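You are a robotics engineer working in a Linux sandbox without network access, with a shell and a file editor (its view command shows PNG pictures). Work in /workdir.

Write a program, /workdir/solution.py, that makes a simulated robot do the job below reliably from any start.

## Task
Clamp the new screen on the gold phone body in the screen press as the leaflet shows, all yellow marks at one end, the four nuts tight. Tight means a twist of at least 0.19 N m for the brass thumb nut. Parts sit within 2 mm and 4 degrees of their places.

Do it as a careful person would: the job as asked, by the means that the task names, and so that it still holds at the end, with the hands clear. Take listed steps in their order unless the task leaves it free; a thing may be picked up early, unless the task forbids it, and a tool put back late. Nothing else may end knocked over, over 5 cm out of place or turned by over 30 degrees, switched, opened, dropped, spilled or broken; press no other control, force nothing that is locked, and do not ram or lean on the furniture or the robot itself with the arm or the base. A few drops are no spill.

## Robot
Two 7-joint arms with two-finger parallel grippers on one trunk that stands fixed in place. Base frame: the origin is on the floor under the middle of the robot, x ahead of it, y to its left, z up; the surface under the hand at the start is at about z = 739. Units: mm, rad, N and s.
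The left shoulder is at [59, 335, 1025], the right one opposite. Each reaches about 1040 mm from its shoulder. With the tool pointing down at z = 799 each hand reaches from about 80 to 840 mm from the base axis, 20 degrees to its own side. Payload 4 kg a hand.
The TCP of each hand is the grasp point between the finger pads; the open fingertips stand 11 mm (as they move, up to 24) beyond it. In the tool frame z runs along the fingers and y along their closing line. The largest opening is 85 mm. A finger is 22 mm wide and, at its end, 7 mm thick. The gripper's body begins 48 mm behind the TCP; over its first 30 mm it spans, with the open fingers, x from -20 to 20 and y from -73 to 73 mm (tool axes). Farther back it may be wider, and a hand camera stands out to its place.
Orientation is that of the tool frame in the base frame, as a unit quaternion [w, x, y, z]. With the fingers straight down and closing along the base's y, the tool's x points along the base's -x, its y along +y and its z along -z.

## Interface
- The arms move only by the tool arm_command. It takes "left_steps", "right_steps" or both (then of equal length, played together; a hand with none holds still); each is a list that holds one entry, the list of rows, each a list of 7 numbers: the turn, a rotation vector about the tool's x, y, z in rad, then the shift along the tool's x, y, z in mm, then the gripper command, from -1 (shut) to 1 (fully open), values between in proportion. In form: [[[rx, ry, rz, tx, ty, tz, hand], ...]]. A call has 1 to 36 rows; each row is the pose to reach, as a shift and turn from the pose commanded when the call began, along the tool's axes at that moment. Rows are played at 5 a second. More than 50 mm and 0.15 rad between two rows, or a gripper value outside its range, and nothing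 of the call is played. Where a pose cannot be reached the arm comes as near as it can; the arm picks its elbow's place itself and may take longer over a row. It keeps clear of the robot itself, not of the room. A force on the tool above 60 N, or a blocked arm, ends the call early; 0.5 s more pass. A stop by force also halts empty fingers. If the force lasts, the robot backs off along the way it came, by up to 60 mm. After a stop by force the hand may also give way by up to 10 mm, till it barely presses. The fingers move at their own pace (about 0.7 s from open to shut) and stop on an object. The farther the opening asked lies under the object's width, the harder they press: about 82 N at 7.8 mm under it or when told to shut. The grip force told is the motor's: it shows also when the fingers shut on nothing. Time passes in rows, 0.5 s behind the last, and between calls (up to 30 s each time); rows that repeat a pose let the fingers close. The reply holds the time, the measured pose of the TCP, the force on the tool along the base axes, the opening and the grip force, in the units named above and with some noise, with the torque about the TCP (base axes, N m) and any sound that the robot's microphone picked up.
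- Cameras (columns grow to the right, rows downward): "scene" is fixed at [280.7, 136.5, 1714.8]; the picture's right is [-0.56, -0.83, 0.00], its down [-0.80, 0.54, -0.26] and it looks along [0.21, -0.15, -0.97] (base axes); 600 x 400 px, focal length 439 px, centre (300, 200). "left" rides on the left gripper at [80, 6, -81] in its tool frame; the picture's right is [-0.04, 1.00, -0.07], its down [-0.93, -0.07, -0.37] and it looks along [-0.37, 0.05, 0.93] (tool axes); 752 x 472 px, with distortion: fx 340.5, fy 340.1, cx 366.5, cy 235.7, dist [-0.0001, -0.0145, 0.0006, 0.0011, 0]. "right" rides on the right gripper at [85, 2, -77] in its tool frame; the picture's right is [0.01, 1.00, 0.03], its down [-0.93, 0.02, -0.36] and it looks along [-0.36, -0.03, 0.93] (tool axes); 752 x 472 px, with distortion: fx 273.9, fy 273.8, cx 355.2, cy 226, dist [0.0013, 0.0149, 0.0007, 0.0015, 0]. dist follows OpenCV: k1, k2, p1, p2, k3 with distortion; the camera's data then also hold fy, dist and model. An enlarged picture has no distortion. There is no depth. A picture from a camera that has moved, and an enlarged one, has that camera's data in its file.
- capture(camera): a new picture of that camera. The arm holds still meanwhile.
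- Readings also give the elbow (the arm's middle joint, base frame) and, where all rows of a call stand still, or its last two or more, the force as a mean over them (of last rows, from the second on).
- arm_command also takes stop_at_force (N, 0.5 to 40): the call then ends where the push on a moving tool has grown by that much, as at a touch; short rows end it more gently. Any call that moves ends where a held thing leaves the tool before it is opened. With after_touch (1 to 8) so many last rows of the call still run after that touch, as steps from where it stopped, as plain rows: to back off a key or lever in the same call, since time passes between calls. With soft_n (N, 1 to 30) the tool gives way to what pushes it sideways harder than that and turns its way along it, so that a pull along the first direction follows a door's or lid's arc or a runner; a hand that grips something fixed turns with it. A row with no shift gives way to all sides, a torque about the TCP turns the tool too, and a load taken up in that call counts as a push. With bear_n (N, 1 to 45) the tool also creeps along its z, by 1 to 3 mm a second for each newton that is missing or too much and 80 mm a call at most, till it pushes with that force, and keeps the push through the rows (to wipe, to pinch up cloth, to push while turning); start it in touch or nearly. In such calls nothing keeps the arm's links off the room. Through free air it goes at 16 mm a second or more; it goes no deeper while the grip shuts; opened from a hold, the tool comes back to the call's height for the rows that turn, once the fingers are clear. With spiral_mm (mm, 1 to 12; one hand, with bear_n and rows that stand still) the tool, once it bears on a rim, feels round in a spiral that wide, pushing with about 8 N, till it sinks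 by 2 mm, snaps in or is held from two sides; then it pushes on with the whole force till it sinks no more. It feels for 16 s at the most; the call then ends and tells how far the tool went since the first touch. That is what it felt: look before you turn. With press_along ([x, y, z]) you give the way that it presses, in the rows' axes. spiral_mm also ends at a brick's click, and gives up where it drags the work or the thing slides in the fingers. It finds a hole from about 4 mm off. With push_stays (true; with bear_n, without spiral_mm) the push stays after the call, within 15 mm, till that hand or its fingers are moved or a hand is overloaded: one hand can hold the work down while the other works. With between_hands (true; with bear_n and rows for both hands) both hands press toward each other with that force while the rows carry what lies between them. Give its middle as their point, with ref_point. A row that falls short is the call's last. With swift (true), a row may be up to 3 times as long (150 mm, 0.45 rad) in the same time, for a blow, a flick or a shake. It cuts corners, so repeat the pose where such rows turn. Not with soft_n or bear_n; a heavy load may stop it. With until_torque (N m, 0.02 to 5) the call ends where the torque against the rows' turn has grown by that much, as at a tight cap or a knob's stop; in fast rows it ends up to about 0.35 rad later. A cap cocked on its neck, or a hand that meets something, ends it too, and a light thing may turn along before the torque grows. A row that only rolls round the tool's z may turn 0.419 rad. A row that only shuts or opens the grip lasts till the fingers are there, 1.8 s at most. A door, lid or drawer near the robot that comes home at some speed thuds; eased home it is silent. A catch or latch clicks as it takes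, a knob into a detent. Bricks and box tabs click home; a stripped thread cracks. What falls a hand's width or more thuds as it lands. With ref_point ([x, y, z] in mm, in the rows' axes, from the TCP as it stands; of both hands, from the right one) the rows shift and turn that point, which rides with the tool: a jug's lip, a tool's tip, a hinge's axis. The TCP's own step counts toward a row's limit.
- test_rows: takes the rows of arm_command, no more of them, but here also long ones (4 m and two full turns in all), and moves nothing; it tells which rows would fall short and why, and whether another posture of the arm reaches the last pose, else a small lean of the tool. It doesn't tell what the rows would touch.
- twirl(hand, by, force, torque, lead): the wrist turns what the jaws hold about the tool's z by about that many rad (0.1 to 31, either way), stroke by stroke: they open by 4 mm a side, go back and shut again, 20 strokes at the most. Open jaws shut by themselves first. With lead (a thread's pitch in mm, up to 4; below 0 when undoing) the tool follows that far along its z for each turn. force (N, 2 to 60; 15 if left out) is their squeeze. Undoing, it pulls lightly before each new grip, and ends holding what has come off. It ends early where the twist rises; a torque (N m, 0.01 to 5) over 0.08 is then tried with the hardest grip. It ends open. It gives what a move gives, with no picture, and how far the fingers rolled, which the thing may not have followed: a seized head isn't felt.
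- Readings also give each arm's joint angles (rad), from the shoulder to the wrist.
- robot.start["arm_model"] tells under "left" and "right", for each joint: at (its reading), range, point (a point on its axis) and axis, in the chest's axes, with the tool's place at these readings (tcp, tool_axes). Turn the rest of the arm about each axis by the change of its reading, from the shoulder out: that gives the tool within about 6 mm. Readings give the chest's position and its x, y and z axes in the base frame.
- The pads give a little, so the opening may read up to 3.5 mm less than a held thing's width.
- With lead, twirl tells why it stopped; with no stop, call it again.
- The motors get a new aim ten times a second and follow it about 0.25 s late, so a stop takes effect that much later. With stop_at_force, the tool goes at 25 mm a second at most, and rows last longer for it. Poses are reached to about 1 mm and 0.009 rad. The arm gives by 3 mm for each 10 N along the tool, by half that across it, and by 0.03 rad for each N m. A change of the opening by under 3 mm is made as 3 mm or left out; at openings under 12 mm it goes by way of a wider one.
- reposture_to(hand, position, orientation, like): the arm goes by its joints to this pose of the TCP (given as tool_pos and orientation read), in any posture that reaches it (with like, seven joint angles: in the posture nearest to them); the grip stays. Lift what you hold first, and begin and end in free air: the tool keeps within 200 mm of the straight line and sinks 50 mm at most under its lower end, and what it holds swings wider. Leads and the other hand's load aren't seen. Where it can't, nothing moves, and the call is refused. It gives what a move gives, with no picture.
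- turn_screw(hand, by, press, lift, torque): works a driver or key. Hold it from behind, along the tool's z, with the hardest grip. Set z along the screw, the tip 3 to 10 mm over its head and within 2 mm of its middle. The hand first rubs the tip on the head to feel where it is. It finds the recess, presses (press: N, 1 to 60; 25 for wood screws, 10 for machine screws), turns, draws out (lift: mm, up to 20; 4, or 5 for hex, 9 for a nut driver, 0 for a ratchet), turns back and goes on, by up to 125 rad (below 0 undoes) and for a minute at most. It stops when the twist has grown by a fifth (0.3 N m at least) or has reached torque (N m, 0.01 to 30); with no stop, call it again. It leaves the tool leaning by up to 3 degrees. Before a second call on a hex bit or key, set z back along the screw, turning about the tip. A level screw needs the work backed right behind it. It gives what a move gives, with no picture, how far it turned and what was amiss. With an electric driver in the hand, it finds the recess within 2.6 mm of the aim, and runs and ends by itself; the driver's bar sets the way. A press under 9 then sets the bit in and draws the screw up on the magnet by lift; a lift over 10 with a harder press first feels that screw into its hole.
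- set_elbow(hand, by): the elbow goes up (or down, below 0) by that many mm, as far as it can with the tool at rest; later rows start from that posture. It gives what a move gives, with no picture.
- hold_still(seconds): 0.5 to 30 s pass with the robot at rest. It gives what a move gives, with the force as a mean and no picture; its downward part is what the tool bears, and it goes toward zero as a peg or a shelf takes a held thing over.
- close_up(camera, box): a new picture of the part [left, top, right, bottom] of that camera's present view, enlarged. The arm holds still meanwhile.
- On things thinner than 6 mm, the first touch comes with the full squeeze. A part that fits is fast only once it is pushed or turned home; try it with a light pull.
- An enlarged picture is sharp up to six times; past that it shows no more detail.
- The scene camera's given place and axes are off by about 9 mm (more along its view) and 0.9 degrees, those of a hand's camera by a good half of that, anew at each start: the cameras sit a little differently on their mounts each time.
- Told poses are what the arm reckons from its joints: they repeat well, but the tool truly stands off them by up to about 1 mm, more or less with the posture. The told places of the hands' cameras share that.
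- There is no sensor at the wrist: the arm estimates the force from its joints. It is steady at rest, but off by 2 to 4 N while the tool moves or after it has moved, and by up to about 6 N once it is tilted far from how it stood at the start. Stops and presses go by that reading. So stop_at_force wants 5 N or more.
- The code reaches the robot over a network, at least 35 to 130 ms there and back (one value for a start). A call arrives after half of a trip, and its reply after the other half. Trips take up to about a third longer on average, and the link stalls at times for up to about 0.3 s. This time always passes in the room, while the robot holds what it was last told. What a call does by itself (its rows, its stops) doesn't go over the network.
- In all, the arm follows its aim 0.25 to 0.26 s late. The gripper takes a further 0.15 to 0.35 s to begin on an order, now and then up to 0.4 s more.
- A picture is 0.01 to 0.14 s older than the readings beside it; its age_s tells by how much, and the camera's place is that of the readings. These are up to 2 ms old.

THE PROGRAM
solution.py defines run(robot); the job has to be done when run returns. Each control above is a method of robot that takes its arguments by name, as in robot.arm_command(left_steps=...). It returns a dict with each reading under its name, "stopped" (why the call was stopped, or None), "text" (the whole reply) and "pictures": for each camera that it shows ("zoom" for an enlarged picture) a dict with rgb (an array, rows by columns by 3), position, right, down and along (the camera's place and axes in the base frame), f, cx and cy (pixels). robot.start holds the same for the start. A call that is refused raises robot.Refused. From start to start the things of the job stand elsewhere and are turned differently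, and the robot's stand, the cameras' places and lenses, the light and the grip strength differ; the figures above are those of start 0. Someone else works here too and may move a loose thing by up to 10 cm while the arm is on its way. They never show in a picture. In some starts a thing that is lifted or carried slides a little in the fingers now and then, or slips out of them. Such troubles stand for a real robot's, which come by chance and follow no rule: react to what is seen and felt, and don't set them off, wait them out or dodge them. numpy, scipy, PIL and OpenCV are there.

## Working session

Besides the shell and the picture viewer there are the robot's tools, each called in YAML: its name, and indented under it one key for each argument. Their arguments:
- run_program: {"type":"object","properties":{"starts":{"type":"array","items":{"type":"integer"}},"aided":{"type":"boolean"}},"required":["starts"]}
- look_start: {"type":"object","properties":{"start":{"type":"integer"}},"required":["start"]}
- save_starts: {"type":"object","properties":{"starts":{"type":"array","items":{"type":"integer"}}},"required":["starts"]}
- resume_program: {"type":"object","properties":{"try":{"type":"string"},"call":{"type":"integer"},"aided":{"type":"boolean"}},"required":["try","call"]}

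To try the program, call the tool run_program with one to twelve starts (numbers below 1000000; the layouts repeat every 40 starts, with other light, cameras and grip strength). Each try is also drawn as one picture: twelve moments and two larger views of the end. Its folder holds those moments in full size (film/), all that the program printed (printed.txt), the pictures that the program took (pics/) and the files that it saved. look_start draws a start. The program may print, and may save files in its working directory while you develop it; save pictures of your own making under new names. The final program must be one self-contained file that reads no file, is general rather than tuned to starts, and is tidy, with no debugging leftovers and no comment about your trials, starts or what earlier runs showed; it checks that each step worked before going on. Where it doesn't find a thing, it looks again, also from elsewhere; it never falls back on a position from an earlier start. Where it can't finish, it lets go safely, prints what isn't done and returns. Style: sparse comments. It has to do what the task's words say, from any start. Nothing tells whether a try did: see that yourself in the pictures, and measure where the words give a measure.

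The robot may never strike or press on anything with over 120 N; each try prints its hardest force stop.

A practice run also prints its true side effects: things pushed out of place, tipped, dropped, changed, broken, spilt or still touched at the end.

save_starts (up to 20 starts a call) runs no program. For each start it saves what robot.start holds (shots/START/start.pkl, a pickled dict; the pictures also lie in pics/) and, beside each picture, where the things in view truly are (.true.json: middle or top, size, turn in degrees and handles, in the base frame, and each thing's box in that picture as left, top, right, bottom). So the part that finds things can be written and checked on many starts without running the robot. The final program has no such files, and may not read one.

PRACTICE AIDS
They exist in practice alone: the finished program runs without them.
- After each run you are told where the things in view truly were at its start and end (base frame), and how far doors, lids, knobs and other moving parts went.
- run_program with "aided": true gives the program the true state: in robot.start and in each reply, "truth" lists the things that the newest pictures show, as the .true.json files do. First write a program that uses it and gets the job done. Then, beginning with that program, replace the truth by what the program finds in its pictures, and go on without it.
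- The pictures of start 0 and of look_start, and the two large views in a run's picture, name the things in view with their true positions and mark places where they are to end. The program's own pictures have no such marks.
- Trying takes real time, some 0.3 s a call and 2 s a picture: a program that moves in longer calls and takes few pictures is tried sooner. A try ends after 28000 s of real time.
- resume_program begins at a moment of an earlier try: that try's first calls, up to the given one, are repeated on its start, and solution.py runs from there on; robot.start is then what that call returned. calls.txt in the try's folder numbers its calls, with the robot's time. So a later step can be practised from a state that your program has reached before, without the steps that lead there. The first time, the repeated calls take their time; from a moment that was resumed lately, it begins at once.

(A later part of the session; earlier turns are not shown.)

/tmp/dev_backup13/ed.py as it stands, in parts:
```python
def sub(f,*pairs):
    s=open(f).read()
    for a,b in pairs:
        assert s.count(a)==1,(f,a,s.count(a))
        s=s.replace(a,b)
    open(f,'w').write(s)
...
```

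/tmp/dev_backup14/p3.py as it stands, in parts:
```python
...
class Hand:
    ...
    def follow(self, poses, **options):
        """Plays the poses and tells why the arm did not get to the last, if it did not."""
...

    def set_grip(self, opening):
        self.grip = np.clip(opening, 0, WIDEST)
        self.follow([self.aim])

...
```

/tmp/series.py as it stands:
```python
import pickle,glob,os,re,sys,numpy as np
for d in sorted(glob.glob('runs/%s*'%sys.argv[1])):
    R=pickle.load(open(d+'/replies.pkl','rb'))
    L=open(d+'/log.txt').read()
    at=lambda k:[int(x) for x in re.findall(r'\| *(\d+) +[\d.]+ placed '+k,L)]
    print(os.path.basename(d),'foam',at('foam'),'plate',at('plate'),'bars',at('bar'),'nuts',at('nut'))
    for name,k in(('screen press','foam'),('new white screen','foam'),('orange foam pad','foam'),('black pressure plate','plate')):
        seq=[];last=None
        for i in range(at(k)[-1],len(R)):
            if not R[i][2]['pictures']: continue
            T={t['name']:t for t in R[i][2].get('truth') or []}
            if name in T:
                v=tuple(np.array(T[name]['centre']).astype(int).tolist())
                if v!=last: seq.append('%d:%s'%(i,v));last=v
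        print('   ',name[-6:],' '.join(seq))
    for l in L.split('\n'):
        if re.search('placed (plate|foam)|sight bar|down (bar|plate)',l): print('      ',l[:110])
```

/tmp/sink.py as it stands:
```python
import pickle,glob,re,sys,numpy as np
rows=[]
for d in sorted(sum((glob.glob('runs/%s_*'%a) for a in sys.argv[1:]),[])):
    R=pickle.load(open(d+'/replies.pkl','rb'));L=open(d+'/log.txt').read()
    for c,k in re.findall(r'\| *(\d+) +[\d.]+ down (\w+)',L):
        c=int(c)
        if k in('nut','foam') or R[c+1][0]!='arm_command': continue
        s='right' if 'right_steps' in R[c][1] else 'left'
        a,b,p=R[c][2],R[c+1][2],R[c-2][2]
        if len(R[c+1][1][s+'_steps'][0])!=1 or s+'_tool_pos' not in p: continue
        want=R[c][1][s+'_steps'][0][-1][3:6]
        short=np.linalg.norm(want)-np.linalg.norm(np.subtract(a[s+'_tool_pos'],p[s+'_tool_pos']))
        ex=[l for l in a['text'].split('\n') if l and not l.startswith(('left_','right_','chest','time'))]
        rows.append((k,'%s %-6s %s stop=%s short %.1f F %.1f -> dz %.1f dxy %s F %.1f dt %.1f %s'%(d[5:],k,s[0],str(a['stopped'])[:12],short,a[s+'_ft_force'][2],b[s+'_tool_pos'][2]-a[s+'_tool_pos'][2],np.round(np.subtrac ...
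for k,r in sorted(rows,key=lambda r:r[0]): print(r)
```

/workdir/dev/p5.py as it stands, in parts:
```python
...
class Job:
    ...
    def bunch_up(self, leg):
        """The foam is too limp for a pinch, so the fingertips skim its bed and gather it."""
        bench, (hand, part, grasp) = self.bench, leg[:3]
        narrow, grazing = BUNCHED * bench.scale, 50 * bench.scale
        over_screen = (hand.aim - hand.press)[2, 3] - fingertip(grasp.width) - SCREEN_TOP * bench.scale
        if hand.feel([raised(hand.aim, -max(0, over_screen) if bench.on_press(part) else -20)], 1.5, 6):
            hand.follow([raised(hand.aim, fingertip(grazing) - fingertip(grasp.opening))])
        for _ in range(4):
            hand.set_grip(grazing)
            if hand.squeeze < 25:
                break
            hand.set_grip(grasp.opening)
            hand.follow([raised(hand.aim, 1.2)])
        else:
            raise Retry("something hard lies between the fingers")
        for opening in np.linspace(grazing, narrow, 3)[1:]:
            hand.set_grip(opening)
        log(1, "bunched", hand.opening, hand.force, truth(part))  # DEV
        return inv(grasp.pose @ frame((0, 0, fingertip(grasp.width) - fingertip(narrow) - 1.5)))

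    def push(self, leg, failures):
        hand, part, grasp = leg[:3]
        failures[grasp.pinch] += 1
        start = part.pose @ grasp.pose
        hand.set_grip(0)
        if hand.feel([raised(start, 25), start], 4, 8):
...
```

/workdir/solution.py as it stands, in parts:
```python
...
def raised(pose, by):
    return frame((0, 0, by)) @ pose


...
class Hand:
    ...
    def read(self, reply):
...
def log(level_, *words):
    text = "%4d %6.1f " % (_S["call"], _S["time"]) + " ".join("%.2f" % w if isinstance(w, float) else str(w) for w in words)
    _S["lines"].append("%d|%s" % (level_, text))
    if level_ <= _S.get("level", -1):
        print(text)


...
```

```bash
cd /workdir && python /tmp/sink.py 062 | cut -c1-220; python /tmp/series.py 062 | cut -c1-260 | head -60
```

```text
062_start520002 bar    r stop=None short 2.3 F 2.7 -> dz -1.3 dxy [-0.4 -0.3] F 2.4 dt 1.2 []
062_start520002 bar    l stop=None short 2.3 F 3.1 -> dz 0.0 dxy [-0.1  0.1] F 0.9 dt 1.9 []
062_start530003 bar    l stop=None short 3.4 F 7.1 -> dz 0.0 dxy [0. 0.] F 2.1 dt 1.6 []
062_start530003 bar    r stop=None short 2.8 F 5.1 -> dz 0.0 dxy [-0.2 -0.1] F -0.2 dt 1.6 []
062_start560017 bar    l stop=None short 3.8 F 3.8 -> dz 0.0 dxy [0. 0.] F 0.2 dt 1.6 []
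062_start560017 bar    r stop=None short 3.4 F 3.8 -> dz -0.1 dxy [0. 0.] F -0.6 dt 1.6 []
062_start570021 bar    l stop=stopped in r short 3.9 F 0.3 -> dz -0.1 dxy [-0.8  0.5] F 0.2 dt 1.2 ['stopped in row 11 (left hand): the force on the tool changed']
062_start570021 bar    r stop=None short 2.1 F 6.3 -> dz -1.9 dxy [-0.7  0.3] F 1.6 dt 1.1 []
062_start641 bar    r stop=None short 3.0 F 7.5 -> dz -0.1 dxy [-0.1 -0.1] F 2.8 dt 1.6 []
062_start641 bar    l stop=None short 2.9 F 3.0 -> dz 0.1 dxy [0.  0.1] F -0.5 dt 1.7 []
062_start648 bar    r stop=None short 3.4 F 3.8 -> dz -2.9 dxy [0.  0.1] F 3.2 dt 1.2 []
062_start648 bar    l stop=None short 1.3 F 2.2 -> dz -1.9 dxy [0.  0.1] F 0.0 dt 1.5 []
062_start520002 body   l stop=None short 3.6 F 4.2 -> dz -0.1 dxy [0.1 0.1] F 1.0 dt 2.1 []
062_start530003 body   r stop=None short 4.2 F 3.3 -> dz 0.0 dxy [-0.2  0. ] F -0.9 dt 1.6 []
062_start560017 body   r stop=None short 3.6 F 4.7 -> dz 0.0 dxy [-0.3  0. ] F 0.1 dt 1.8 []
062_start570021 body   r stop=None short 4.5 F 6.6 -> dz -0.2 dxy [ 0.  -0.3] F 1.0 dt 1.6 []
062_start641 body   r stop=None short 5.1 F 4.7 -> dz -0.1 dxy [0.1 0.2] F 1.7 dt 2.1 []
062_start648 body   l stop=None short 3.8 F 2.9 -> dz -0.1 dxy [-0.1  0. ] F -0.1 dt 1.6 []
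062_start520002 mould  r stop=None short 2.3 F 2.7 -> dz -1.3 dxy [-0.4  0.2] F 1.8 dt 1.3 []
062_start520002 mould  r stop=None short 3.3 F 4.2 -> dz -0.1 dxy [-0.1  0. ] F 0.6 dt 1.4 []
062_start530003 mould  l stop=None short 3.5 F 7.7 -> dz -0.1 dxy [-0.3 -0.1] F 2.8 dt 1.5 []
062_start530003 mould  r stop=stopped in r short 3.0 F -0.2 -> dz -0.1 dxy [0.  0.1] F -0.8 dt 1.4 ['stopped in row 11 (right hand): the force on the tool change']
062_start560017 mould  l stop=None short 2.9 F 3.5 -> dz -2.8 dxy [-0.7 -0.1] F -2.2 dt 1.1 []
062_start560017 mould  r stop=None short 3.2 F 6.1 -> dz -0.1 dxy [0. 0.] F 1.8 dt 1.4 []
062_start570021 mould  l stop=None short 3.4 F 6.6 -> dz -0.1 dxy [-0.1  0. ] F 0.2 dt 1.6 []
062_start570021 mould  l stop=None short 3.7 F 6.9 -> dz -0.1 dxy [-0.1  0. ] F 1.6 dt 1.6 []
062_start641 mould  r stop=None short -62.9 F 5.6 -> dz 0.0 dxy [-0.1  0. ] F 1.8 dt 1.6 []
062_start641 mould  r stop=None short 2.6 F 7.2 -> dz -0.1 dxy [0. 0.] F 3.0 dt 2.0 []
062_start641 mould  r stop=None short -63.9 F 4.6 -> dz -2.0 dxy [ 0.1 -0.2] F 0.6 dt 1.2 []
062_start641 mould  r stop=stopped in r short 3.6 F 3.1 -> dz 0.0 dxy [0. 0.] F 2.4 dt 1.5 ['stopped in row 10 (right hand): the force on the tool change']
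062_start648 mould  l stop=None short 3.0 F 2.0 -> dz -2.3 dxy [0.1 0. ] F -1.3 dt 1.1 []
062_start648 mould  r stop=None short 3.2 F 6.3 -> dz 0.0 dxy [-0.2  0. ] F 1.8 dt 1.6 []
062_start520002 plate  r stop=None short 3.4 F 6.1 -> dz 0.0 dxy [-0.1  0. ] F 1.5 dt 1.8 []
062_start530003 plate  l stop=None short 3.6 F 4.9 -> dz 0.0 dxy [0.  0.2] F 1.2 dt 2.0 []
062_start560017 plate  l stop=None short 3.1 F 2.3 -> dz 0.0 dxy [0.  0.1] F -0.7 dt 1.6 []
062_start570021 plate  l stop=None short 3.4 F 4.5 -> dz 0.1 dxy [0.1 0. ] F 0.1 dt 2.0 []
062_start641 plate  r stop=None short 3.3 F 5.8 -> dz 0.1 dxy [ 0.  -0.1] F 1.9 dt 2.1 []
062_start648 plate  r stop=None short 3.4 F 5.9 -> dz 0.0 dxy [-0.1  0. ] F 2.0 dt 1.8 []
062_start520002 screen r stop=stopped in r short -75.2 F 0.0 -> dz -0.1 dxy [0.1 0.1] F -0.6 dt 1.5 ['stopped in row 8 (right hand): the force on the tool changed']
062_start520002 screen l stop=None short 3.7 F 6.1 -> dz -0.1 dxy [-0.3  0.2] F -0.4 dt 1.6 []
062_start530003 screen l stop=None short 3.9 F 7.2 -> dz 0.0 dxy [-0.2  0.1] F 2.0 dt 1.6 []
062_start560017 screen l stop=None short 4.5 F 7.2 -> dz -0.1 dxy [-0.1  0.1] F 0.9 dt 1.6 []
062_start570021 screen l stop=None short 4.6 F 8.0 -> dz 0.1 dxy [-0.1  0.1] F 1.7 dt 1.6 []
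062_start641 screen l stop=stopped in r short -76.5 F 2.1 -> dz 0.1 dxy [ 0.9 -0.5] F 0.6 dt 1.3 ['stopped in row 9 (left hand): the force on the tool changed ']
062_start641 screen l stop=None short 4.5 F 5.0 -> dz 0.1 dxy [-0.1  0. ] F 0.0 dt 2.0 []
062_start648 screen l stop=None short -66.1 F 6.3 -> dz 0.1 dxy [-0.1  0. ] F 0.5 dt 1.8 []
062_start648 screen l stop=None short 3.4 F 2.2 -> dz 0.0 dxy [-0.1  0.1] F -1.8 dt 1.9 []
062_start520002 foam [140] plate [154] bars [168, 183] nuts [243, 290, 381, 429]
     press 140:(659, -98, 782) 290:(660, -97, 782) 381:(659, -97, 782)
    screen 140:(659, -98, 782) 168:(659, -99, 782) 243:(659, -98, 782)
    am pad 140:(659, -97, 786) 154:(659, -98, 786) 168:(658, -99, 786) 243:(659, -99, 786) 290:(659, -98, 786) 381:(658, -98, 786) 429:(659, -99, 786)
     plate 154:(658, -98, 793) 168:(658, -100, 793) 243:(658, -99, 793)
       0| 140  266.9 placed foam off [-0.23 -0.34 -0.14] [-0.11 -0.22  0.29]
       1| 151  285.0 down plate [-0.03 -0.28  0.22] [0.7 0.  6.1]
       0| 154  288.4 placed plate off [ 0.44 -1.02 -0.34] [-0.09 -0.07 -0.08]
       1| 162  303.0 sight bar 0.94 c1.00 [ 0.97 -0.2   3.26] [-0.27 -0.79  0.06] T[-0.1  0.7  1.2] yaw 83.0/-6 tilt 
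       1| 164  304.3 sight bar 0.97 c1.00 [-0.02  0.12  0.7 ] [-0.28  0.18  0.05] T[-0.5  0.8  1. ] yaw 83.0/-6 tilt 
       1| 165  307.3 down bar [ 1.08  0.1  -1.03] [1.  1.9 2.7]
       1| 177  328.5 sight bar 0.89 c0.98 [-0.58  0.16  0.44] [-0.03  0.2   0.42] T[-0.3  0.1 -0.6] yaw 84.0/-6 tilt 
       1| 179  331.7 sight bar 0.87 c0.98 [-0.44 -0.01  0.5 ] [-0.21  0.23 -0.04] T[0.1 0.5 0.3] yaw 83.0/-7 tilt 0
       1| 180  334.9 down bar [ 0.96 -0.32 -0.93] [-0.5 -0.3  3.1]
062_start530003 foam [120] plate [135] bars [149, 164] nuts [211, 259, 308, 355]
     press 120:(547, -49, 785) 308:(547, -48, 785)
    screen 120:(546, -49, 785) 135:(546, -48, 785) 355:(546, -49, 785)
    am pad 120:(547, -49, 789) 135:(547, -48, 789) 211:(547, -49, 789) 259:(546, -49, 789) 308:(547, -49, 789)
     plate 135:(546, -48, 796) 211:(547, -48, 796) 259:(546, -48, 796)
       0| 120  199.4 placed foam off [0.03 0.16 0.75] [-0.12 -0.29 -0.25]
       1| 132  220.6 down plate [ 0.66 -0.14  0.67] [ 0.  -0.2  4.9]
       0| 135  224.1 placed plate off [0.39 0.14 0.27] [-0.09 -0.12  0.1 ]
       1| 143  238.4 sight bar 0.88 c1.00 [ 0.27 -0.19  2.06] [-0.16 -0.7   0.19] T[ 0.2 -0.7  0.1] yaw -89.0/1 tilt 
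       1| 145  239.8 sight bar 0.91 c1.00 [0.2  0.36 0.27] [ 0.19 -0.26 -0.1 ] T[-0.6 -0.7  0.8] yaw -90.0/0 tilt 1
       1| 146  242.8 down bar [ 0.06 -0.11 -0.05] [-0.9  2.3  7.1]
       1| 158  261.9 sight bar 0.89 c1.00 [ 1.02 -0.49  1.78] [-0.24 -0.53 -0.15] T[-0.9 -0.4  0.3] yaw 91.0/1 tilt 1
       1| 160  263.2 sight bar 0.93 c1.00 [ 0.36  0.36 -0.14] [ 0.07 -0.31 -0.02] T[-0.4  0.   0.1] yaw 91.0/0 tilt 0
       1| 161  266.3 down bar [ 0.54 -0.11  0.07] [-1.3  2.4  5.1]
062_start560017 foam [137] plate [152] bars [166, 181] nuts [263, 336, 423, 475]
     press 137:(690, -21, 775) 336:(689, -22, 775) 423:(690, -22, 775)
    screen 137:(690, -21, 774) 152:(691, -21, 774) 263:(690, -22, 774)
    am pad 137:(690, -21, 778) 152:(691, -21, 778) 263:(690, -22, 778) 423:(690, -23, 778)
     plate 152:(691, -21, 784) 263:(690, -22, 784) 423:(690, -23, 784)
       0| 137  270.9 placed foam off [ 0.13 -0.16  0.78] [-0.06 -0.24 -0.45]
       1| 149  292.0 down plate [ 0.52 -0.32  0.03] [1.  0.1 2.3]
       0| 152  295.2 placed plate off [0.17 0.38 0.22] [-0.17 -0.28  0.  ]
       1| 160  309.5 sight bar 0.89 c1.00 [ 0.61 -0.39  2.61] [ 0.58 -0.86 -0.07] T[-0.3 -1.3  1. ] yaw 84.0/-6 tilt 
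       1| 162  311.0 sight bar 0.83 c1.00 [-0.13 -0.42  0.17] [-0.38 -0.29  0.07] T[-0.7 -0.9  0.6] yaw 84.0/-6 tilt 
       1| 163  314.1 down bar [ 1.01 -0.44  0.64] [-2.6  3.3  3.8]
       1| 175  333.8 sight bar 0.88 c1.00 [-0.05 -0.47  1.12] [-0.67 -0.43  0.24] T[ 0.8 -0.9 -0.4] yaw -96.0/-5 tilt
       1| 177  335.2 sight bar 0.93 c1.00 [-0.39 -0.05  0.6 ] [-0.22 -0.08 -0.13] T[ 0.  -0.7 -0. ] yaw -96.0/-6 tilt
       1| 178  338.2 down bar [0.13 0.18 0.61] [2.1 0.3 3.8]
062_start570021 foam [120] plate [135] bars [149, 164] nuts [218, 275, 331, 383]
     press 120:(564, 66, 770) 331:(564, 67, 770)
    screen 120:(563, 66, 770) 331:(564, 66, 770)
    am pad 120:(564, 67, 774) 135:(564, 67, 773) 275:(565, 67, 773)
     plate 135:(564, 67, 780) 218:(565, 67, 780)
       0| 120  207.6 placed foam off [-0.14  0.06  0.47] [-0.04 -0.04 -0.15]
       1| 132  228.4 down plate [ 0.88 -0.1   0.13] [-0.2 -1.   4.5]
       0| 135  232.0 placed plate off [-0.17  0.62  0.27] [-0.02  0.03 -0.12]
       1| 143  247.1 sight bar 0.94 c1.00 [1.75 0.21 1.04] [-0.59 -0.67  0.22] T[ 0.5 -0.3  0.6] yaw 95.0/5 tilt 1
       1| 145  248.4 sight bar 0.94 c1.00 [0.03 0.17 0.19] [-0.21 -0.13 -0.03] T[ 0.2 -0.4  0.1] yaw 95.0/5 tilt 0
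       1| 146  251.7 down bar [0.4  0.   0.47] [-0.4  0.3  0.3]
       1| 158  270.8 sight bar 0.90 c1.00 [ 0.75 -0.35  2.12] [ 0.13 -0.74  0.03] T[0.7 0.3 0.7] yaw -85.0/5 tilt 1
       1| 160  272.2 sight bar 0.90 c1.00 [-0.05  0.27 -0.22] [0.26 0.06 0.05] T[0.2 0.3 0.2] yaw -85.0/5 tilt 0
       1| 161  275.2 down bar [ 0.56 -0.14 -1.06] [-1.7  0.1  6.3]
062_start641 foam [180] plate [194] bars [208, 223] nuts [285, 333, 412, 459]
     press 180:(682, -78, 766)
    screen 180:(682, -77, 766)
    am pad 180:(682, -78, 770)
```

```bash
cd /workdir && cat dev/p4.py
```

```text
# ------------------------------------------------------------------- bench

# Where the parts go, in the leaflet's order: kind, x, y, z, yaw, and how far
# above that seat a part first meets the press.
Seat = namedtuple("Seat", "kind x y z yaw entry")
SCREEN_TOP = 15.6
SEATS = [Seat("mould", -PIN[0], 0, 19.9, -90, 11), Seat("mould", PIN[0], 0, 19.9, 90, 11),
         Seat("body", 0, 0, 12.8, 0, 19), Seat("screen", 0, 0, SCREEN_TOP, 0, 12),
         Seat("foam", 0, 0, 20.6, 0, 22), Seat("plate", 0, 0, 28.7, 0, 5),
         *(Seat("bar", x * STUD[0], 0, 37.5, 90, 14) for x in (-1, 1)),
         *(Seat("nut", x * STUD[0], y * STUD[1], 51.5, 0, 1) for x, y in CORNERS[::-1])]
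PERIOD = dict(mould=360, body=360, screen=360, foam=180, plate=180, bar=180, nut=30)
ON_RAILS = ("body", "screen", "foam", "plate", "bar")
SEARCH_AREA = level(610, 0, 758, -90)
LEAFLET = np.resize(np.array([0, -1, 0.65, 162]) / np.hypot(1, 0.65), (18, 4))


def attitudes(kind):
    """The ways in which a part may lie after a fall, in groups that differ little."""
    step, pitches, rolls = 4, range(-32, 33, 8), range(-48, 49, 12)
    if kind == "bar":
        rolls = range(0, 180, 15)
    elif kind == "mould":
        step, pitches, rolls = 6, (-90, -36, -18, 0, 18, 36, 90), range(0, 360, 18)
    elif kind == "nut":
        step, pitches, rolls = 15, [0], range(0, 181, 15)
    quarters = range(0, 180 if PERIOD[kind] == 180 else 360, 90)
    for first, pitch, roll in itertools.product(quarters, pitches, rolls):
        leaning = frame(turn=(0, pitch, 0)) @ frame(turn=(roll, 0, 0))
        yield [level(0, 0, 0, yaw) @ leaning for yaw in range(first, first + 90, step)]


class Part:
    def __init__(self, kind, shape, pose):
        """Of the poses that look alike, it takes the most upright, and for a nut one with a level x."""
        if PERIOD[kind] == 180 and pose[2, 2] < 0:
            pose = pose @ frame((0, 0, -shape.height), (180, 0, 0))
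        if kind == "nut" and slant(pose) > 10:
            pose = pose @ level(0, 0, 0, np.degrees(np.arctan2(-pose[2, 0], pose[2, 1])))
        self.kind, self.shape, self.pose = kind, shape, pose
        self.seat = None

    def solids(self):
        return moved(self.shape.solids, self.pose)

    def outline(self):
        return apply(self.pose, self.shape.edges[:, :3])

    def surroundings(self, margin):
        points = self.shape.edges[:, :3]
        bounds = zip(points.min(0) - (margin, margin, 0), points.max(0) + (margin, margin, 0))
        return apply(self.pose, list(itertools.product(*bounds)))


def joined(parts):
    return np.concatenate([NOTHING, *(part.solids() for part in parts)])


class Bench:
    """What is known of the press and the parts, and how the hands get to see them."""

    def __init__(self, robot):
        self.hands = [Hand(robot, side) for side in ("left", "right")]
        self.room = self.press = SEARCH_AREA
        self.parts, self.rails = [], NOTHING
        self.resize(1)

    def resize(self, scale):
        self.scale = scale
        self.press_shape = press_shape(scale)
        self.shapes = {kind: shape(scale) for kind, shape in SHAPES.items()}
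        self.board = -BASE_HEIGHT * scale
        self.table = self.board - BOARD_THICKNESS

    def solids(self, but=()):
        parts = joined(part for part in self.parts if part not in but)
        return np.r_[moved(self.press_shape.solids, self.press), parts]

    def obstacles(self, but=()):
        room = [LEAFLET, box((-365, 365), (-72, 130), (-99, self.board - 1)),
                box((-999, 999), (-999, 999), (-99, self.table - 1))]
        return np.r_[self.solids(but), self.rails, moved(np.array(room), self.room)]

    def lifted(self, pose, extra=0):
        """The tool's pose, raised till the fingertips pass over everything."""
        tips = pose[2, 3] - np.abs(pose[2, :3]) @ (PAD, 40, 22)
        return raised(pose, max(0, self.press[2, 3] + 64 * self.scale + extra - tips))

    def nearest_hand(self, point):
        return min(self.hands, key=lambda hand: norm(point - hand.shoulder))

    def park(self, hand):
        if not hand.parked:
            spot = (360, self.room[1, 3] + hand.sign * 370, self.room[2, 3] + 230)
            poses = [frame(spot) @ pointing_down(yaw) for yaw in range(0, 360, 15)]
            roll = np.clip(hand.roll, 60, 300)
            self.go(hand, min(poses, key=lambda pose: abs(hand.posture(pose)[2] - roll)))
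            hand.parked = True

    def go(self, hand, goal):
        above = self.lifted(hand.aim)
        if above[2, 3] > hand.aim[2, 3] + 4:
            hand.move(above)
        hand.move(goal)

    def travel(self, hand, goal):
        for other in self.hands:
            if other is not hand:
                self.park(other)
        hand.parked = False
        self.go(hand, goal)

    def viewpoint(self, hand, point, distance, roll, tilt):
        """A pose that shows the point, leaning toward the shoulder as far as the reach needs."""
        bearing = np.degrees(np.arctan2(*(point - hand.shoulder)[1::-1]))
        obstacles = self.obstacles()
        for back, lean in itertools.product((0, 30, 60), range(0, 50, 4)):
            sight = hand.mount[:3, 3] + (distance + back) * unit((-1, 0, 2.8))
            pose = (level(*point, bearing) @ frame(turn=(0, -lean, 0))
                    @ pointing_down(hand.sign * roll, tilt) @ frame(-sight))
            if hand.reaches(pose) and clearance(obstacles, apply(pose, hand_points(WIDEST))) > 25:
                return pose
        return None

    def visit(self, hand, point, distance, roll, tilt):
        pose = self.viewpoint(hand, point, distance, roll, tilt)
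        if pose is None:
            return False
        if not hand.part:
            hand.grip = WIDEST
        try:
            self.travel(hand, pose)
        except Retry as trouble:
            print(trouble)
            return False
        return True

    def spot_press(self, view):
        fits = [Fit(None, 0)]
        for height in (-22, 0, 22):
            top = TopView(view, raised(SEARCH_AREA, (self.press - SEARCH_AREA)[2, 3] + height), (260, 200))
            for place in top.find_level(self.press_shape, range(0, 360, 4), 1):
                if place.support > 0.25:
                    fits.append(fit_pose([view], self.press_shape, place.pose, (10, 10, 20, 1, 1, 5), WIDE))
                    log(1, "spot", place.support, fits[-1].support, fits[-1].pose[:3, 3], heading(fits[-1].pose))  # DEV
        return strongest(fits)

    def overviews(self, hands):
        for x, hand in itertools.product((620, 520, 700), hands):
            if self.visit(hand, np.array([x, 60 * hand.sign, self.press[2, 3]]), 380, 40, 0):
                yield hand.look()

    def find_press(self):
        for view in itertools.chain([hand.first_view for hand in self.hands], self.overviews(self.hands)):
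            pose, support = self.spot_press(view)
            if support > 0.65:
                eye = view.pose[:3, 3]
                self.resize((eye[2] - self.press[2, 3]) / (eye[2] - pose[2, 3]))
                self.room = self.press = level(*eye + self.scale * (pose[:3, 3] - eye), heading(pose))
                return
        raise GiveUp("the press was not found")

    def calibrate(self, hand):
        """Measures the press, its size and the true seat of the hand's camera; tells if all views agree."""
        sightings, guess = [], self.press
        doubt = np.array([5, 5, 9, 0.6, 0.6, 0.6, 20, 20, 8, 0.1, 0.1, 5, 0.1])

        def misses(x):
            fix, press = frame(x[:3], x[3:6]), guess @ frame(x[6:9], x[9:12])
            result = [x / doubt]
            for told, points, planes, weight in sightings:
                local = planes @ inv(told @ fix) @ press
                result.append(weight * ((local[:, :3] * points).sum(1) + local[:, 3] / (1 + x[12])))
            return np.concatenate(result)

        x, hand.camera_fix = np.r_[np.zeros(12), self.scale - 1], np.eye(4)
        for stand in ((300, 40, -15), (175, 45, 12), (175, 110, -12), (175, 175, -38), (185, 240, -5),
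                      (250, 300, -30), (200, 270, -20), (220, 200, -25), (200, 80, 0), (180, 45, -30)):
            if len(sightings) == 6 or not self.visit(hand, apply(self.press, (0, 0, 10)), *stand):
                continue
            view = hand.look(apply(self.press, [(100 * i, 70 * j, z) for i, j in CORNERS for z in (0, 30)]))
            pose, support = fit_pose([view], self.press_shape, self.press, (8, 8, 15, 2, 2, 3), WIDE)
            log(1, "calib", hand.side, stand, support, pose[:3, 3] - self.press[:3, 3])  # DEV
            if support < 0.7:
                view = hand.look()
                pose, support = self.spot_press(view)
            if support < 0.6:
                continue
            rows = match_edges(view, self.press_shape, pose, 1, NOTHING)
            points, planes, weight = rows[:, :3] / self.scale, rows[:, 3:7] @ view.pose, 4 * rows[:, 7] ** 0.5
            sightings.append((view.told, points, planes, weight))
            x = least_squares(misses, x, loss="soft_l1", x_scale=doubt, ftol=1e-5).x
            log(1, "  agree", np.mean(np.abs(misses(x)) > 5), np.abs(x / doubt)[[0, 1, 2, 3, 4, 5, 8, 12]].max())  # DEV
            if np.mean(np.abs(misses(x)) > 5) > 0.06 or np.abs(x / doubt)[[*range(6), 8]].max() > 4.5:
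                self.follow_press(pose)
                return False
            hand.camera_fix = frame(x[:3], x[3:6])
            hand.press = self.press = guess @ frame(x[6:9], x[9:12])
            self.resize(1 + x[12])
        log(1, "calibrated", hand.side, x[:6], self.press[:3, 3], turn_of(self.press), "scale %.4f" % self.scale, "res", np.median(np.abs(misses(x))) * 0.25)  # DEV
        offset = (self.press - self.room)[:3, 3]
        self.room = self.press if norm(offset[:2]) < 30 else raised(self.room, offset[2])
        return len(sightings) >= 4

    def assembly(self):
        seated = [(part.shape, inv(self.press) @ part.pose) for part in self.parts if part.seat]
        return Assembly([(self.press_shape, np.eye(4)), *seated])

    def follow_press(self, pose):
        """The press stands loose, so it is taken to be where it was last seen, with all that sits in it."""
        shift = level(*pose[:2, 3], 0, heading(pose)) @ inv(level(*self.press[:2, 3], 0, heading(self.press)))
        self.press = shift @ self.press
        for part in self.parts:
            if part.seat:
                part.pose = shift @ part.pose
        for hand in self.hands:
            hand.press = raised(self.press, (hand.press - self.press)[2, 3])

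    def find_press_again(self, hand):
        for view in self.overviews([hand]):
            nearby = fit_pose([view], self.assembly(), hand.press, (15, 15, 0.3, 0.05, 0.05, 6), (14, *WIDE))
            pose, support = strongest([nearby, self.spot_press(view)])
            if support > 0.6:
                return self.follow_press(pose)

    def landmarks(self):
        return apply(self.press, [(50 * i, 58 * j, z) for i, j in CORNERS for z in (10, 46)])

    def press_in(self, view):
        """The press as this view shows it, which cancels the errors of the arm's posture."""
        known, whole = view.hand.press, self.assembly()
        parts, loose = joined(self.parts), joined(part for part in self.parts if not part.seat)
        pose, most = known, 0
        for yaw, x, y in itertools.product((0, -3, 3), (0, -6, 6), (0, -6, 6)):
            guess = known @ level(x, y, 0, yaw)
            rough = fit_pose([view], whole, guess, (5, 5, 0.3, 0.05, 0.05, 4), NEAR, loose)
            exact = fit_pose([view], self.press_shape, rough.pose, (1, 1, 0.3, 0.05, 0.05, 0.3), FINE, parts)
            support = (rough.support + (exact.support or rough.support)) / 2
            if support > most + 0.03:
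                pose, most = (exact if exact.support > 0.6 else rough).pose, support
            if most > 0.78:
                break
        log(2, "  press", "%.2f %s %.2f" % (most, (inv(known) @ pose)[:3, 3], heading(inv(known) @ pose)))  # DEV
        if most < 0.5:
            self.find_press_again(view.hand)
            raise Retry("the press has moved")
        self.follow_press(pose)
        return pose

    def missing(self):
        return Counter(seat.kind for seat in SEATS) - Counter(part.kind for part in self.parts)

    def vacant(self, part):
        """Whether there is room for the part; in falling it may have knocked loose ones aside a little."""
        core = apply(part.pose, part.shape.core)
        loose = [each for each in self.parts if not each.seat and each.kind != part.kind]
        overlap = (beyond_faces(joined(loose), core).max(1) < 0.7).any(0).mean()
        return clearance(self.solids(loose), core) > 0.7 and overlap < 0.35

    def twins(self, kind):
        return joined(part for part in self.parts if part.kind == kind)

    def candidates(self, views, kind, x, y, lift):
        """Pairs of merit and part, for parts that lie level about that far over their usual height."""
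        shape = self.shapes[kind]
        rails = RAIL_HEIGHT * (kind in ON_RAILS)
        plane = self.room @ level(x, y, self.board + rails + shape.height + lift)
        yaws, count = ([0], 5) if kind == "nut" else (range(0, PERIOD[kind], 4), 3)
        for view in views:
            top = TopView(view, plane, (215, 130), self.twins(kind))
            for pose, score in top.find_level(shape, yaws, count):
                support = 0.5
                if score > 0.6:
                    pose, support = fit_pose(views, shape, pose, (5, 5, 6 if lift else 0.7, 0.3, 0.3, 5))
                log(2, "  cand", kind, self.where(pose), "%.2f %.2f" % (score, support))  # DEV
                yield score * max(support, 0.5), Part(kind, shape, pose)

    def search(self, x, y, lifts):
        """Looks for the missing parts round a point of the room frame, and returns all candidates."""
        hand = self.nearest_hand(apply(self.room, (3 * x, y, 0)))
        roll = 45 if hand.roll < 180 else 310
        views = [hand.look() for side in (-45, 45)
                 if self.visit(hand, apply(self.room, (x - side * hand.sign, y, 0)), 310, roll, -10)]
        found = [each for kind, lift in itertools.product(self.missing(), lifts)
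                 for each in self.candidates(views, kind, x, y, lift)]
        for merit, part in sorted(found, key=lambda each: -each[0]):
            if merit > 0.6 and self.missing()[part.kind] and self.vacant(part):
                self.parts.append(part)
                log(1, "found", part.kind, self.where(part.pose), "%.2f" % merit, truth(part))  # DEV
        return found

    def tumbled_guesses(self, views, kind, spot):
        """Rough poses of a part that lies anyhow round a spot on the board."""
        lifts = (10, 26, 42) if norm((spot - self.press)[:2, 3]) < 170 else (10,)
        for view, lift in itertools.product(views[::2], lifts):
            top = TopView(view, raised(spot, lift), (110, 110), self.twins(kind))
            places = [strongest(top.find_tumbled(self.shapes[kind], attitude) for attitude in group)
                      for group in attitudes(kind)]
            yield [pose for pose, score in sorted(places, key=lambda fit: -fit.support)[:40] if score > 0.3]

    def inspect(self, suspect):
        """Looks from three sides for a part near the suspected pose, however it lies."""
        kind, shape = suspect.kind, suspect.shape
        spot = self.room @ level(*apply(inv(self.room), suspect.pose[:3, 3])[:2], self.board)
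        region = apply(spot, np.c_[ring(8, 125), np.zeros(8)])
        hand = self.nearest_hand(spot[:3, 3])
        rolls = (45, 45, 125) if hand.roll < 180 else (310, 310, 230)
        views = [hand.look(region) for roll, tilt in zip(rolls, (-20, 15, 10))
                 if self.visit(hand, spot[:3, 3], 240, roll, tilt)]
        if len(views) < 2:
            return
        if norm((spot - self.press)[:2, 3]) < 150:
            pose, support = fit_pose(views, self.assembly(), hand.press, (8, 8, 0.3, 0.05, 0.05, 4), WIDE)
            log(1, "press check %.2f" % support, (inv(hand.press) @ pose)[:3, 3], heading(inv(hand.press) @ pose))  # DEV
            if support > 0.65:
                self.follow_press(pose)
        others, most, best = self.solids(), 0.6 if kind == "foam" else 0.7, None
        for guesses in itertools.chain([[suspect.pose]], self.tumbled_guesses(views, kind, spot)):
            for guess in guesses:
                pose, support = fit_pose(views, shape, guess, (6, 6, 6, 10, 10, 10), WIDE[1:], others)
                share = np.mean([colour_share(view, shape.patches[0], pose, others) for view in views])
                merit, part = support * min(1, share / 0.7), Part(kind, shape, pose)
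                log(3, "  try", kind, self.where(guess), self.where(pose), "%.2f %.2f" % (support, share), self.vacant(part))  # DEV
                if merit > most and self.vacant(part):
                    most, best = merit, part
            if most > 0.9:
                break
        log(1, "inspect", kind, self.where(suspect.pose), len(views), "%.2f" % most, *([self.where(best.pose), truth(best)] if best else []))  # DEV
        if best:
            self.parts.append(best)

    def survey(self, *hints):
        """Searches the bench, first round the hints, and takes a closer look at doubtful finds."""
        spots = [apply(inv(self.room), point)[:2] for point in hints]
        found, inspected = [], []
        for x, y in [*spots, (0, 20), (-240, 0), (240, 0), (-150, -150), (150, -150)]:
            if self.missing():
                found += self.search(x, y, (-2, 12, 26))
        for _, part in sorted(found, key=lambda each: -each[0]):
            fresh = all(norm((each.pose - part.pose)[:2, 3]) > 70
                        for each in inspected if each.kind == part.kind)
            if fresh and self.missing()[part.kind] and len(inspected) < 6:
                inspected.append(part)
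                self.inspect(part)

    def find_again(self, part):
        self.parts.remove(part)
        self.inspect(part)
        self.survey(part.pose[:3, 3])

    def on_press(self, part):
        return all(np.abs(apply(inv(self.press), part.pose[:3, 3])[:2]) < (100, 70))

    def loose(self, kind):
        return [part for part in self.parts if part.kind == kind and not part.seat]

    def free_places(self, part, attitude):
        """Places on the table in front of the board, given like seats in the press frame."""
        points, others = part.shape.edges[::4, :3], self.solids([part])
        height = self.table - apply(attitude, points)[:, 2].min()
        places = [inv(self.press) @ self.room @ level(x, -145, height, yaw) @ attitude
                  for x in (-160, -80, 0, 80, 160) for yaw in range(0, 360, 45)]
        return [place for place in places if clearance(others, apply(self.press @ place, points)) > 30]

    def note_rails(self):
        """The board has rails for the long parts; the foam on its pair shows how far out they stand."""
        for foam in self.loose("foam"):
            bed = np.clip(abs(apply(inv(self.room), foam.pose[:3, 3])[0]), 170, 186)
            rails = [*(box(bed * x + np.array((-4, 4)), (y - 21, y + 21), (-99, -1))
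                       for x in (-1.2, -0.8, 0.8, 1.2) for y in (-24, 62)),
                     *(box(bed * x + np.array((-8, 8)), (y - 4, y + 4), (-99, -1))
                       for x in (-1.555, 1.555) for y in (-19, 48))]
            self.rails = moved(np.array(rails), raised(self.room, self.board + RAIL_HEIGHT))

    def slides(self, part):
        """Directions in which the part can slide, each with a place it gets to and how awkward that is."""
        others, outline = self.solids([part]), part.outline() + (0, 0, 2.5)
        touching = min(0, clearance(others, outline)) - 1.5
        for angle, far in itertools.product(range(0, 360, 30), (55, 110)):
            axes = level(*outline.mean(0), heading(self.press) + angle)
            way = [outline + step * axes[:3, 0] for step in range(5, far + 1, 5)]
            x, y, _ = apply(inv(self.room), way[-1]).T
            in_bounds = abs(x.mean()) < 340 and y.mean() > -160 and y.max() < 140
            if in_bounds and all(clearance(others, points) > touching for points in way):
                snags = np.mean([(beyond_faces(self.rails, points).max(1) < 0).any() for points in way])
                cramped = ramp(beyond_faces(others, way[-1]).max(1), 40, 0).mean(1).sum()
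                place = inv(self.press) @ frame(far * axes[:3, 0]) @ part.pose
                yield angle, axes, place, cramped + 2.5 * snags + (far + 2 * max(0, y.mean())) / 400

    def where(self, pose):  # DEV
        p = inv(self.press) @ pose  # DEV
        return "(%.1f %.1f %.1f y%.1f s%.1f)" % (*p[:3, 3], heading(p), slant(p))  # DEV
```

```bash
cd /workdir && python - <<'E'
import sys; sys.path.insert(0,'dev')
from ed import sub
sub('dev/p3.py',('''    def set_grip(self, opening):
''','''    def ease_off(self):
        """Takes back the push of the arm, which would spring on as the fingers open."""
        self.follow([raised(self.aim, max(0, (self.pose - self.aim)[2, 3] - 0.5))])

    def set_grip(self, opening):
'''))
sub('dev/p5.py',('''                hand.set_grip(opening)
        hand.set_grip(hand.opening + 7.5)
''','''                hand.set_grip(opening)
        else:
            before = hand.pose  # DEV
            hand.ease_off()
            eased = hand.pose  # DEV
        hand.set_grip(hand.opening + 7.5)
        if not is_foam:  # DEV
            log(1, "eased", hand.part.kind, (eased - before)[:3, 3], (hand.pose - before)[:3, 3], hand.force)  # DEV
'''))
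E
cat dev/ed.py; python build.py; grep -n "ease_off" solution.py
```

```text
def sub(f,*pairs):
    s=open(f).read()
    for a,b in pairs:
        assert s.count(a)==1,(f,a,s.count(a))
        s=s.replace(a,b)
    open(f,'w').write(s)
def between(f,a,b,new):
    s=open(f).read();i=s.index(a);j=s.index(b,i) if b else len(s)
    open(f,'w').write(s[:i]+new+s[j:])
1835 lines
752:    def ease_off(self):
1636:            hand.ease_off()
```

run_program:
  starts: [648,520002,570021,698,630039,610030]
  aided: true

```text
start 648: the simulator could not run this start; take another

start 520002: the simulator could not run this start; take another

start 570021: the simulator could not run this start; take another

start 698: the simulator could not run this start; take another

start 630039: the simulator could not run this start; take another

start 610030: the simulator could not run this start; take another
```

```bash
cd /workdir; ls -t runs | head -8; df -h /workdir /tmp | cat; free -g; du -sh runs; python -c "import ast;ast.parse(open('solution.py').read());print('ok')"; ps aux --sort=-%mem | head -5 | cut -c1-200
```

```text
063_start698
063_start630039
063_start610030
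063_start648
063_start520002
063_start570021
062_start520002
062_start560017
Filesystem      Size  Used Avail Use% Mounted on
/dev/vda        252G   12G   70G  15% /
/dev/vda        252G   12G   70G  15% /
               total        used        free      shared  buff/cache   available
Mem:               3           0           3           0           0           3
Swap:              0           0           0
6.8G	runs
ok
USER       PID %CPU %MEM    VSZ   RSS TTY      STAT START   TIME COMMAND
root         1  0.4  0.3  68932 15864 ?        S<Ll Jan04   7:37 /process_api --firecracker-init --addr 0.0.0.0:2024 --max-ws-buffer-size 32768 --block-local-connections --log-vsock-port 5002 --contro
agent      449  0.0  0.1   6056  5072 ?        Ss   Jan04   0:01 bash /dev/fd/3
agent    19869  0.0  0.1   7112  4224 ?        R    20:18   0:00 ps aux --sort=-%mem
```

```bash
cd /workdir && for d in runs/063_*; do echo $d; ls -la $d | head; done; tail -5 runs/063_start648/printed.txt runs/063_start648/calls.txt 2>/dev/null
```

```text
runs/063_start520002
total 120
drwxr-xr-x   4 agent agent  4096 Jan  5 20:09 .
drwxr-xr-x 183 agent agent  4096 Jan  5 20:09 ..
drwxr-xr-x   2 agent agent 16384 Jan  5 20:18 .link
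drwxr-xr-x   2 agent agent  4096 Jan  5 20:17 pics
-rw-r--r--   1 agent agent   107 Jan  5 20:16 printed.txt
-rw-r--r--   1 agent agent 89375 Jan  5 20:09 solution.py
runs/063_start570021
total 120
drwxr-xr-x   4 agent agent  4096 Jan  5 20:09 .
drwxr-xr-x 183 agent agent  4096 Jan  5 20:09 ..
drwxr-xr-x   2 agent agent 16384 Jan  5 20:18 .link
drwxr-xr-x   2 agent agent  4096 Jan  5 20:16 pics
-rw-r--r--   1 agent agent    49 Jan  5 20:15 printed.txt
-rw-r--r--   1 agent agent 89375 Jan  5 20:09 solution.py
runs/063_start610030
total 112
drwxr-xr-x   4 agent agent  4096 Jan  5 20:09 .
drwxr-xr-x 183 agent agent  4096 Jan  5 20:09 ..
drwxr-xr-x   2 agent agent 12288 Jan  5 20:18 .link
drwxr-xr-x   2 agent agent  4096 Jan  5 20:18 pics
-rw-r--r--   1 agent agent     0 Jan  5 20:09 printed.txt
-rw-r--r--   1 agent agent 89375 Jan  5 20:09 solution.py
runs/063_start630039
total 120
drwxr-xr-x   4 agent agent  4096 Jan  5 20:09 .
drwxr-xr-x 183 agent agent  4096 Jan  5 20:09 ..
drwxr-xr-x   2 agent agent 16384 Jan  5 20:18 .link
drwxr-xr-x   2 agent agent  4096 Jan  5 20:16 pics
-rw-r--r--   1 agent agent    49 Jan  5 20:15 printed.txt
-rw-r--r--   1 agent agent 89375 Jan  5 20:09 solution.py
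runs/063_start648
total 120
drwxr-xr-x   4 agent agent  4096 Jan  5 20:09 .
drwxr-xr-x 183 agent agent  4096 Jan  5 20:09 ..
drwxr-xr-x   2 agent agent 16384 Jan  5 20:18 .link
drwxr-xr-x   2 agent agent  4096 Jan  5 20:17 pics
-rw-r--r--   1 agent agent    52 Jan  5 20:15 printed.txt
-rw-r--r--   1 agent agent 89375 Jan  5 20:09 solution.py
runs/063_start698
total 120
drwxr-xr-x   4 agent agent  4096 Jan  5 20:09 .
drwxr-xr-x 183 agent agent  4096 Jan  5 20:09 ..
drwxr-xr-x   2 agent agent 16384 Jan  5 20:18 .link
drwxr-xr-x   2 agent agent  4096 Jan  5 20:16 pics
-rw-r--r--   1 agent agent   223 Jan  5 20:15 printed.txt
-rw-r--r--   1 agent agent 89375 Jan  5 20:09 solution.py
```

```bash
cd /workdir && for d in runs/063_*; do echo $d $(ls $d/pics | wc -l); cat $d/printed.txt; done
```

```text
runs/063_start520002 136
Trying the screen again: it slipped out of the fingers
Trying the bar again: it slipped out of the fingers
runs/063_start570021 126
Trying the nut again: the thread did not take it
runs/063_start610030 116
runs/063_start630039 124
Trying the nut again: the thread did not take it
runs/063_start648 138
Trying the foam again: it does not sit in its place
runs/063_start698 134
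   1    6.8 unwound left 726 [ 0.04  0.23 -0.11  1.44  0.02  1.47  2.44] [ 465.8  280.2 1093.2] [ 465.9  280.2 1093.4] 
Trying the foam again: it lies askew in the fingers
Trying the nut again: the fingers did not get hold
```

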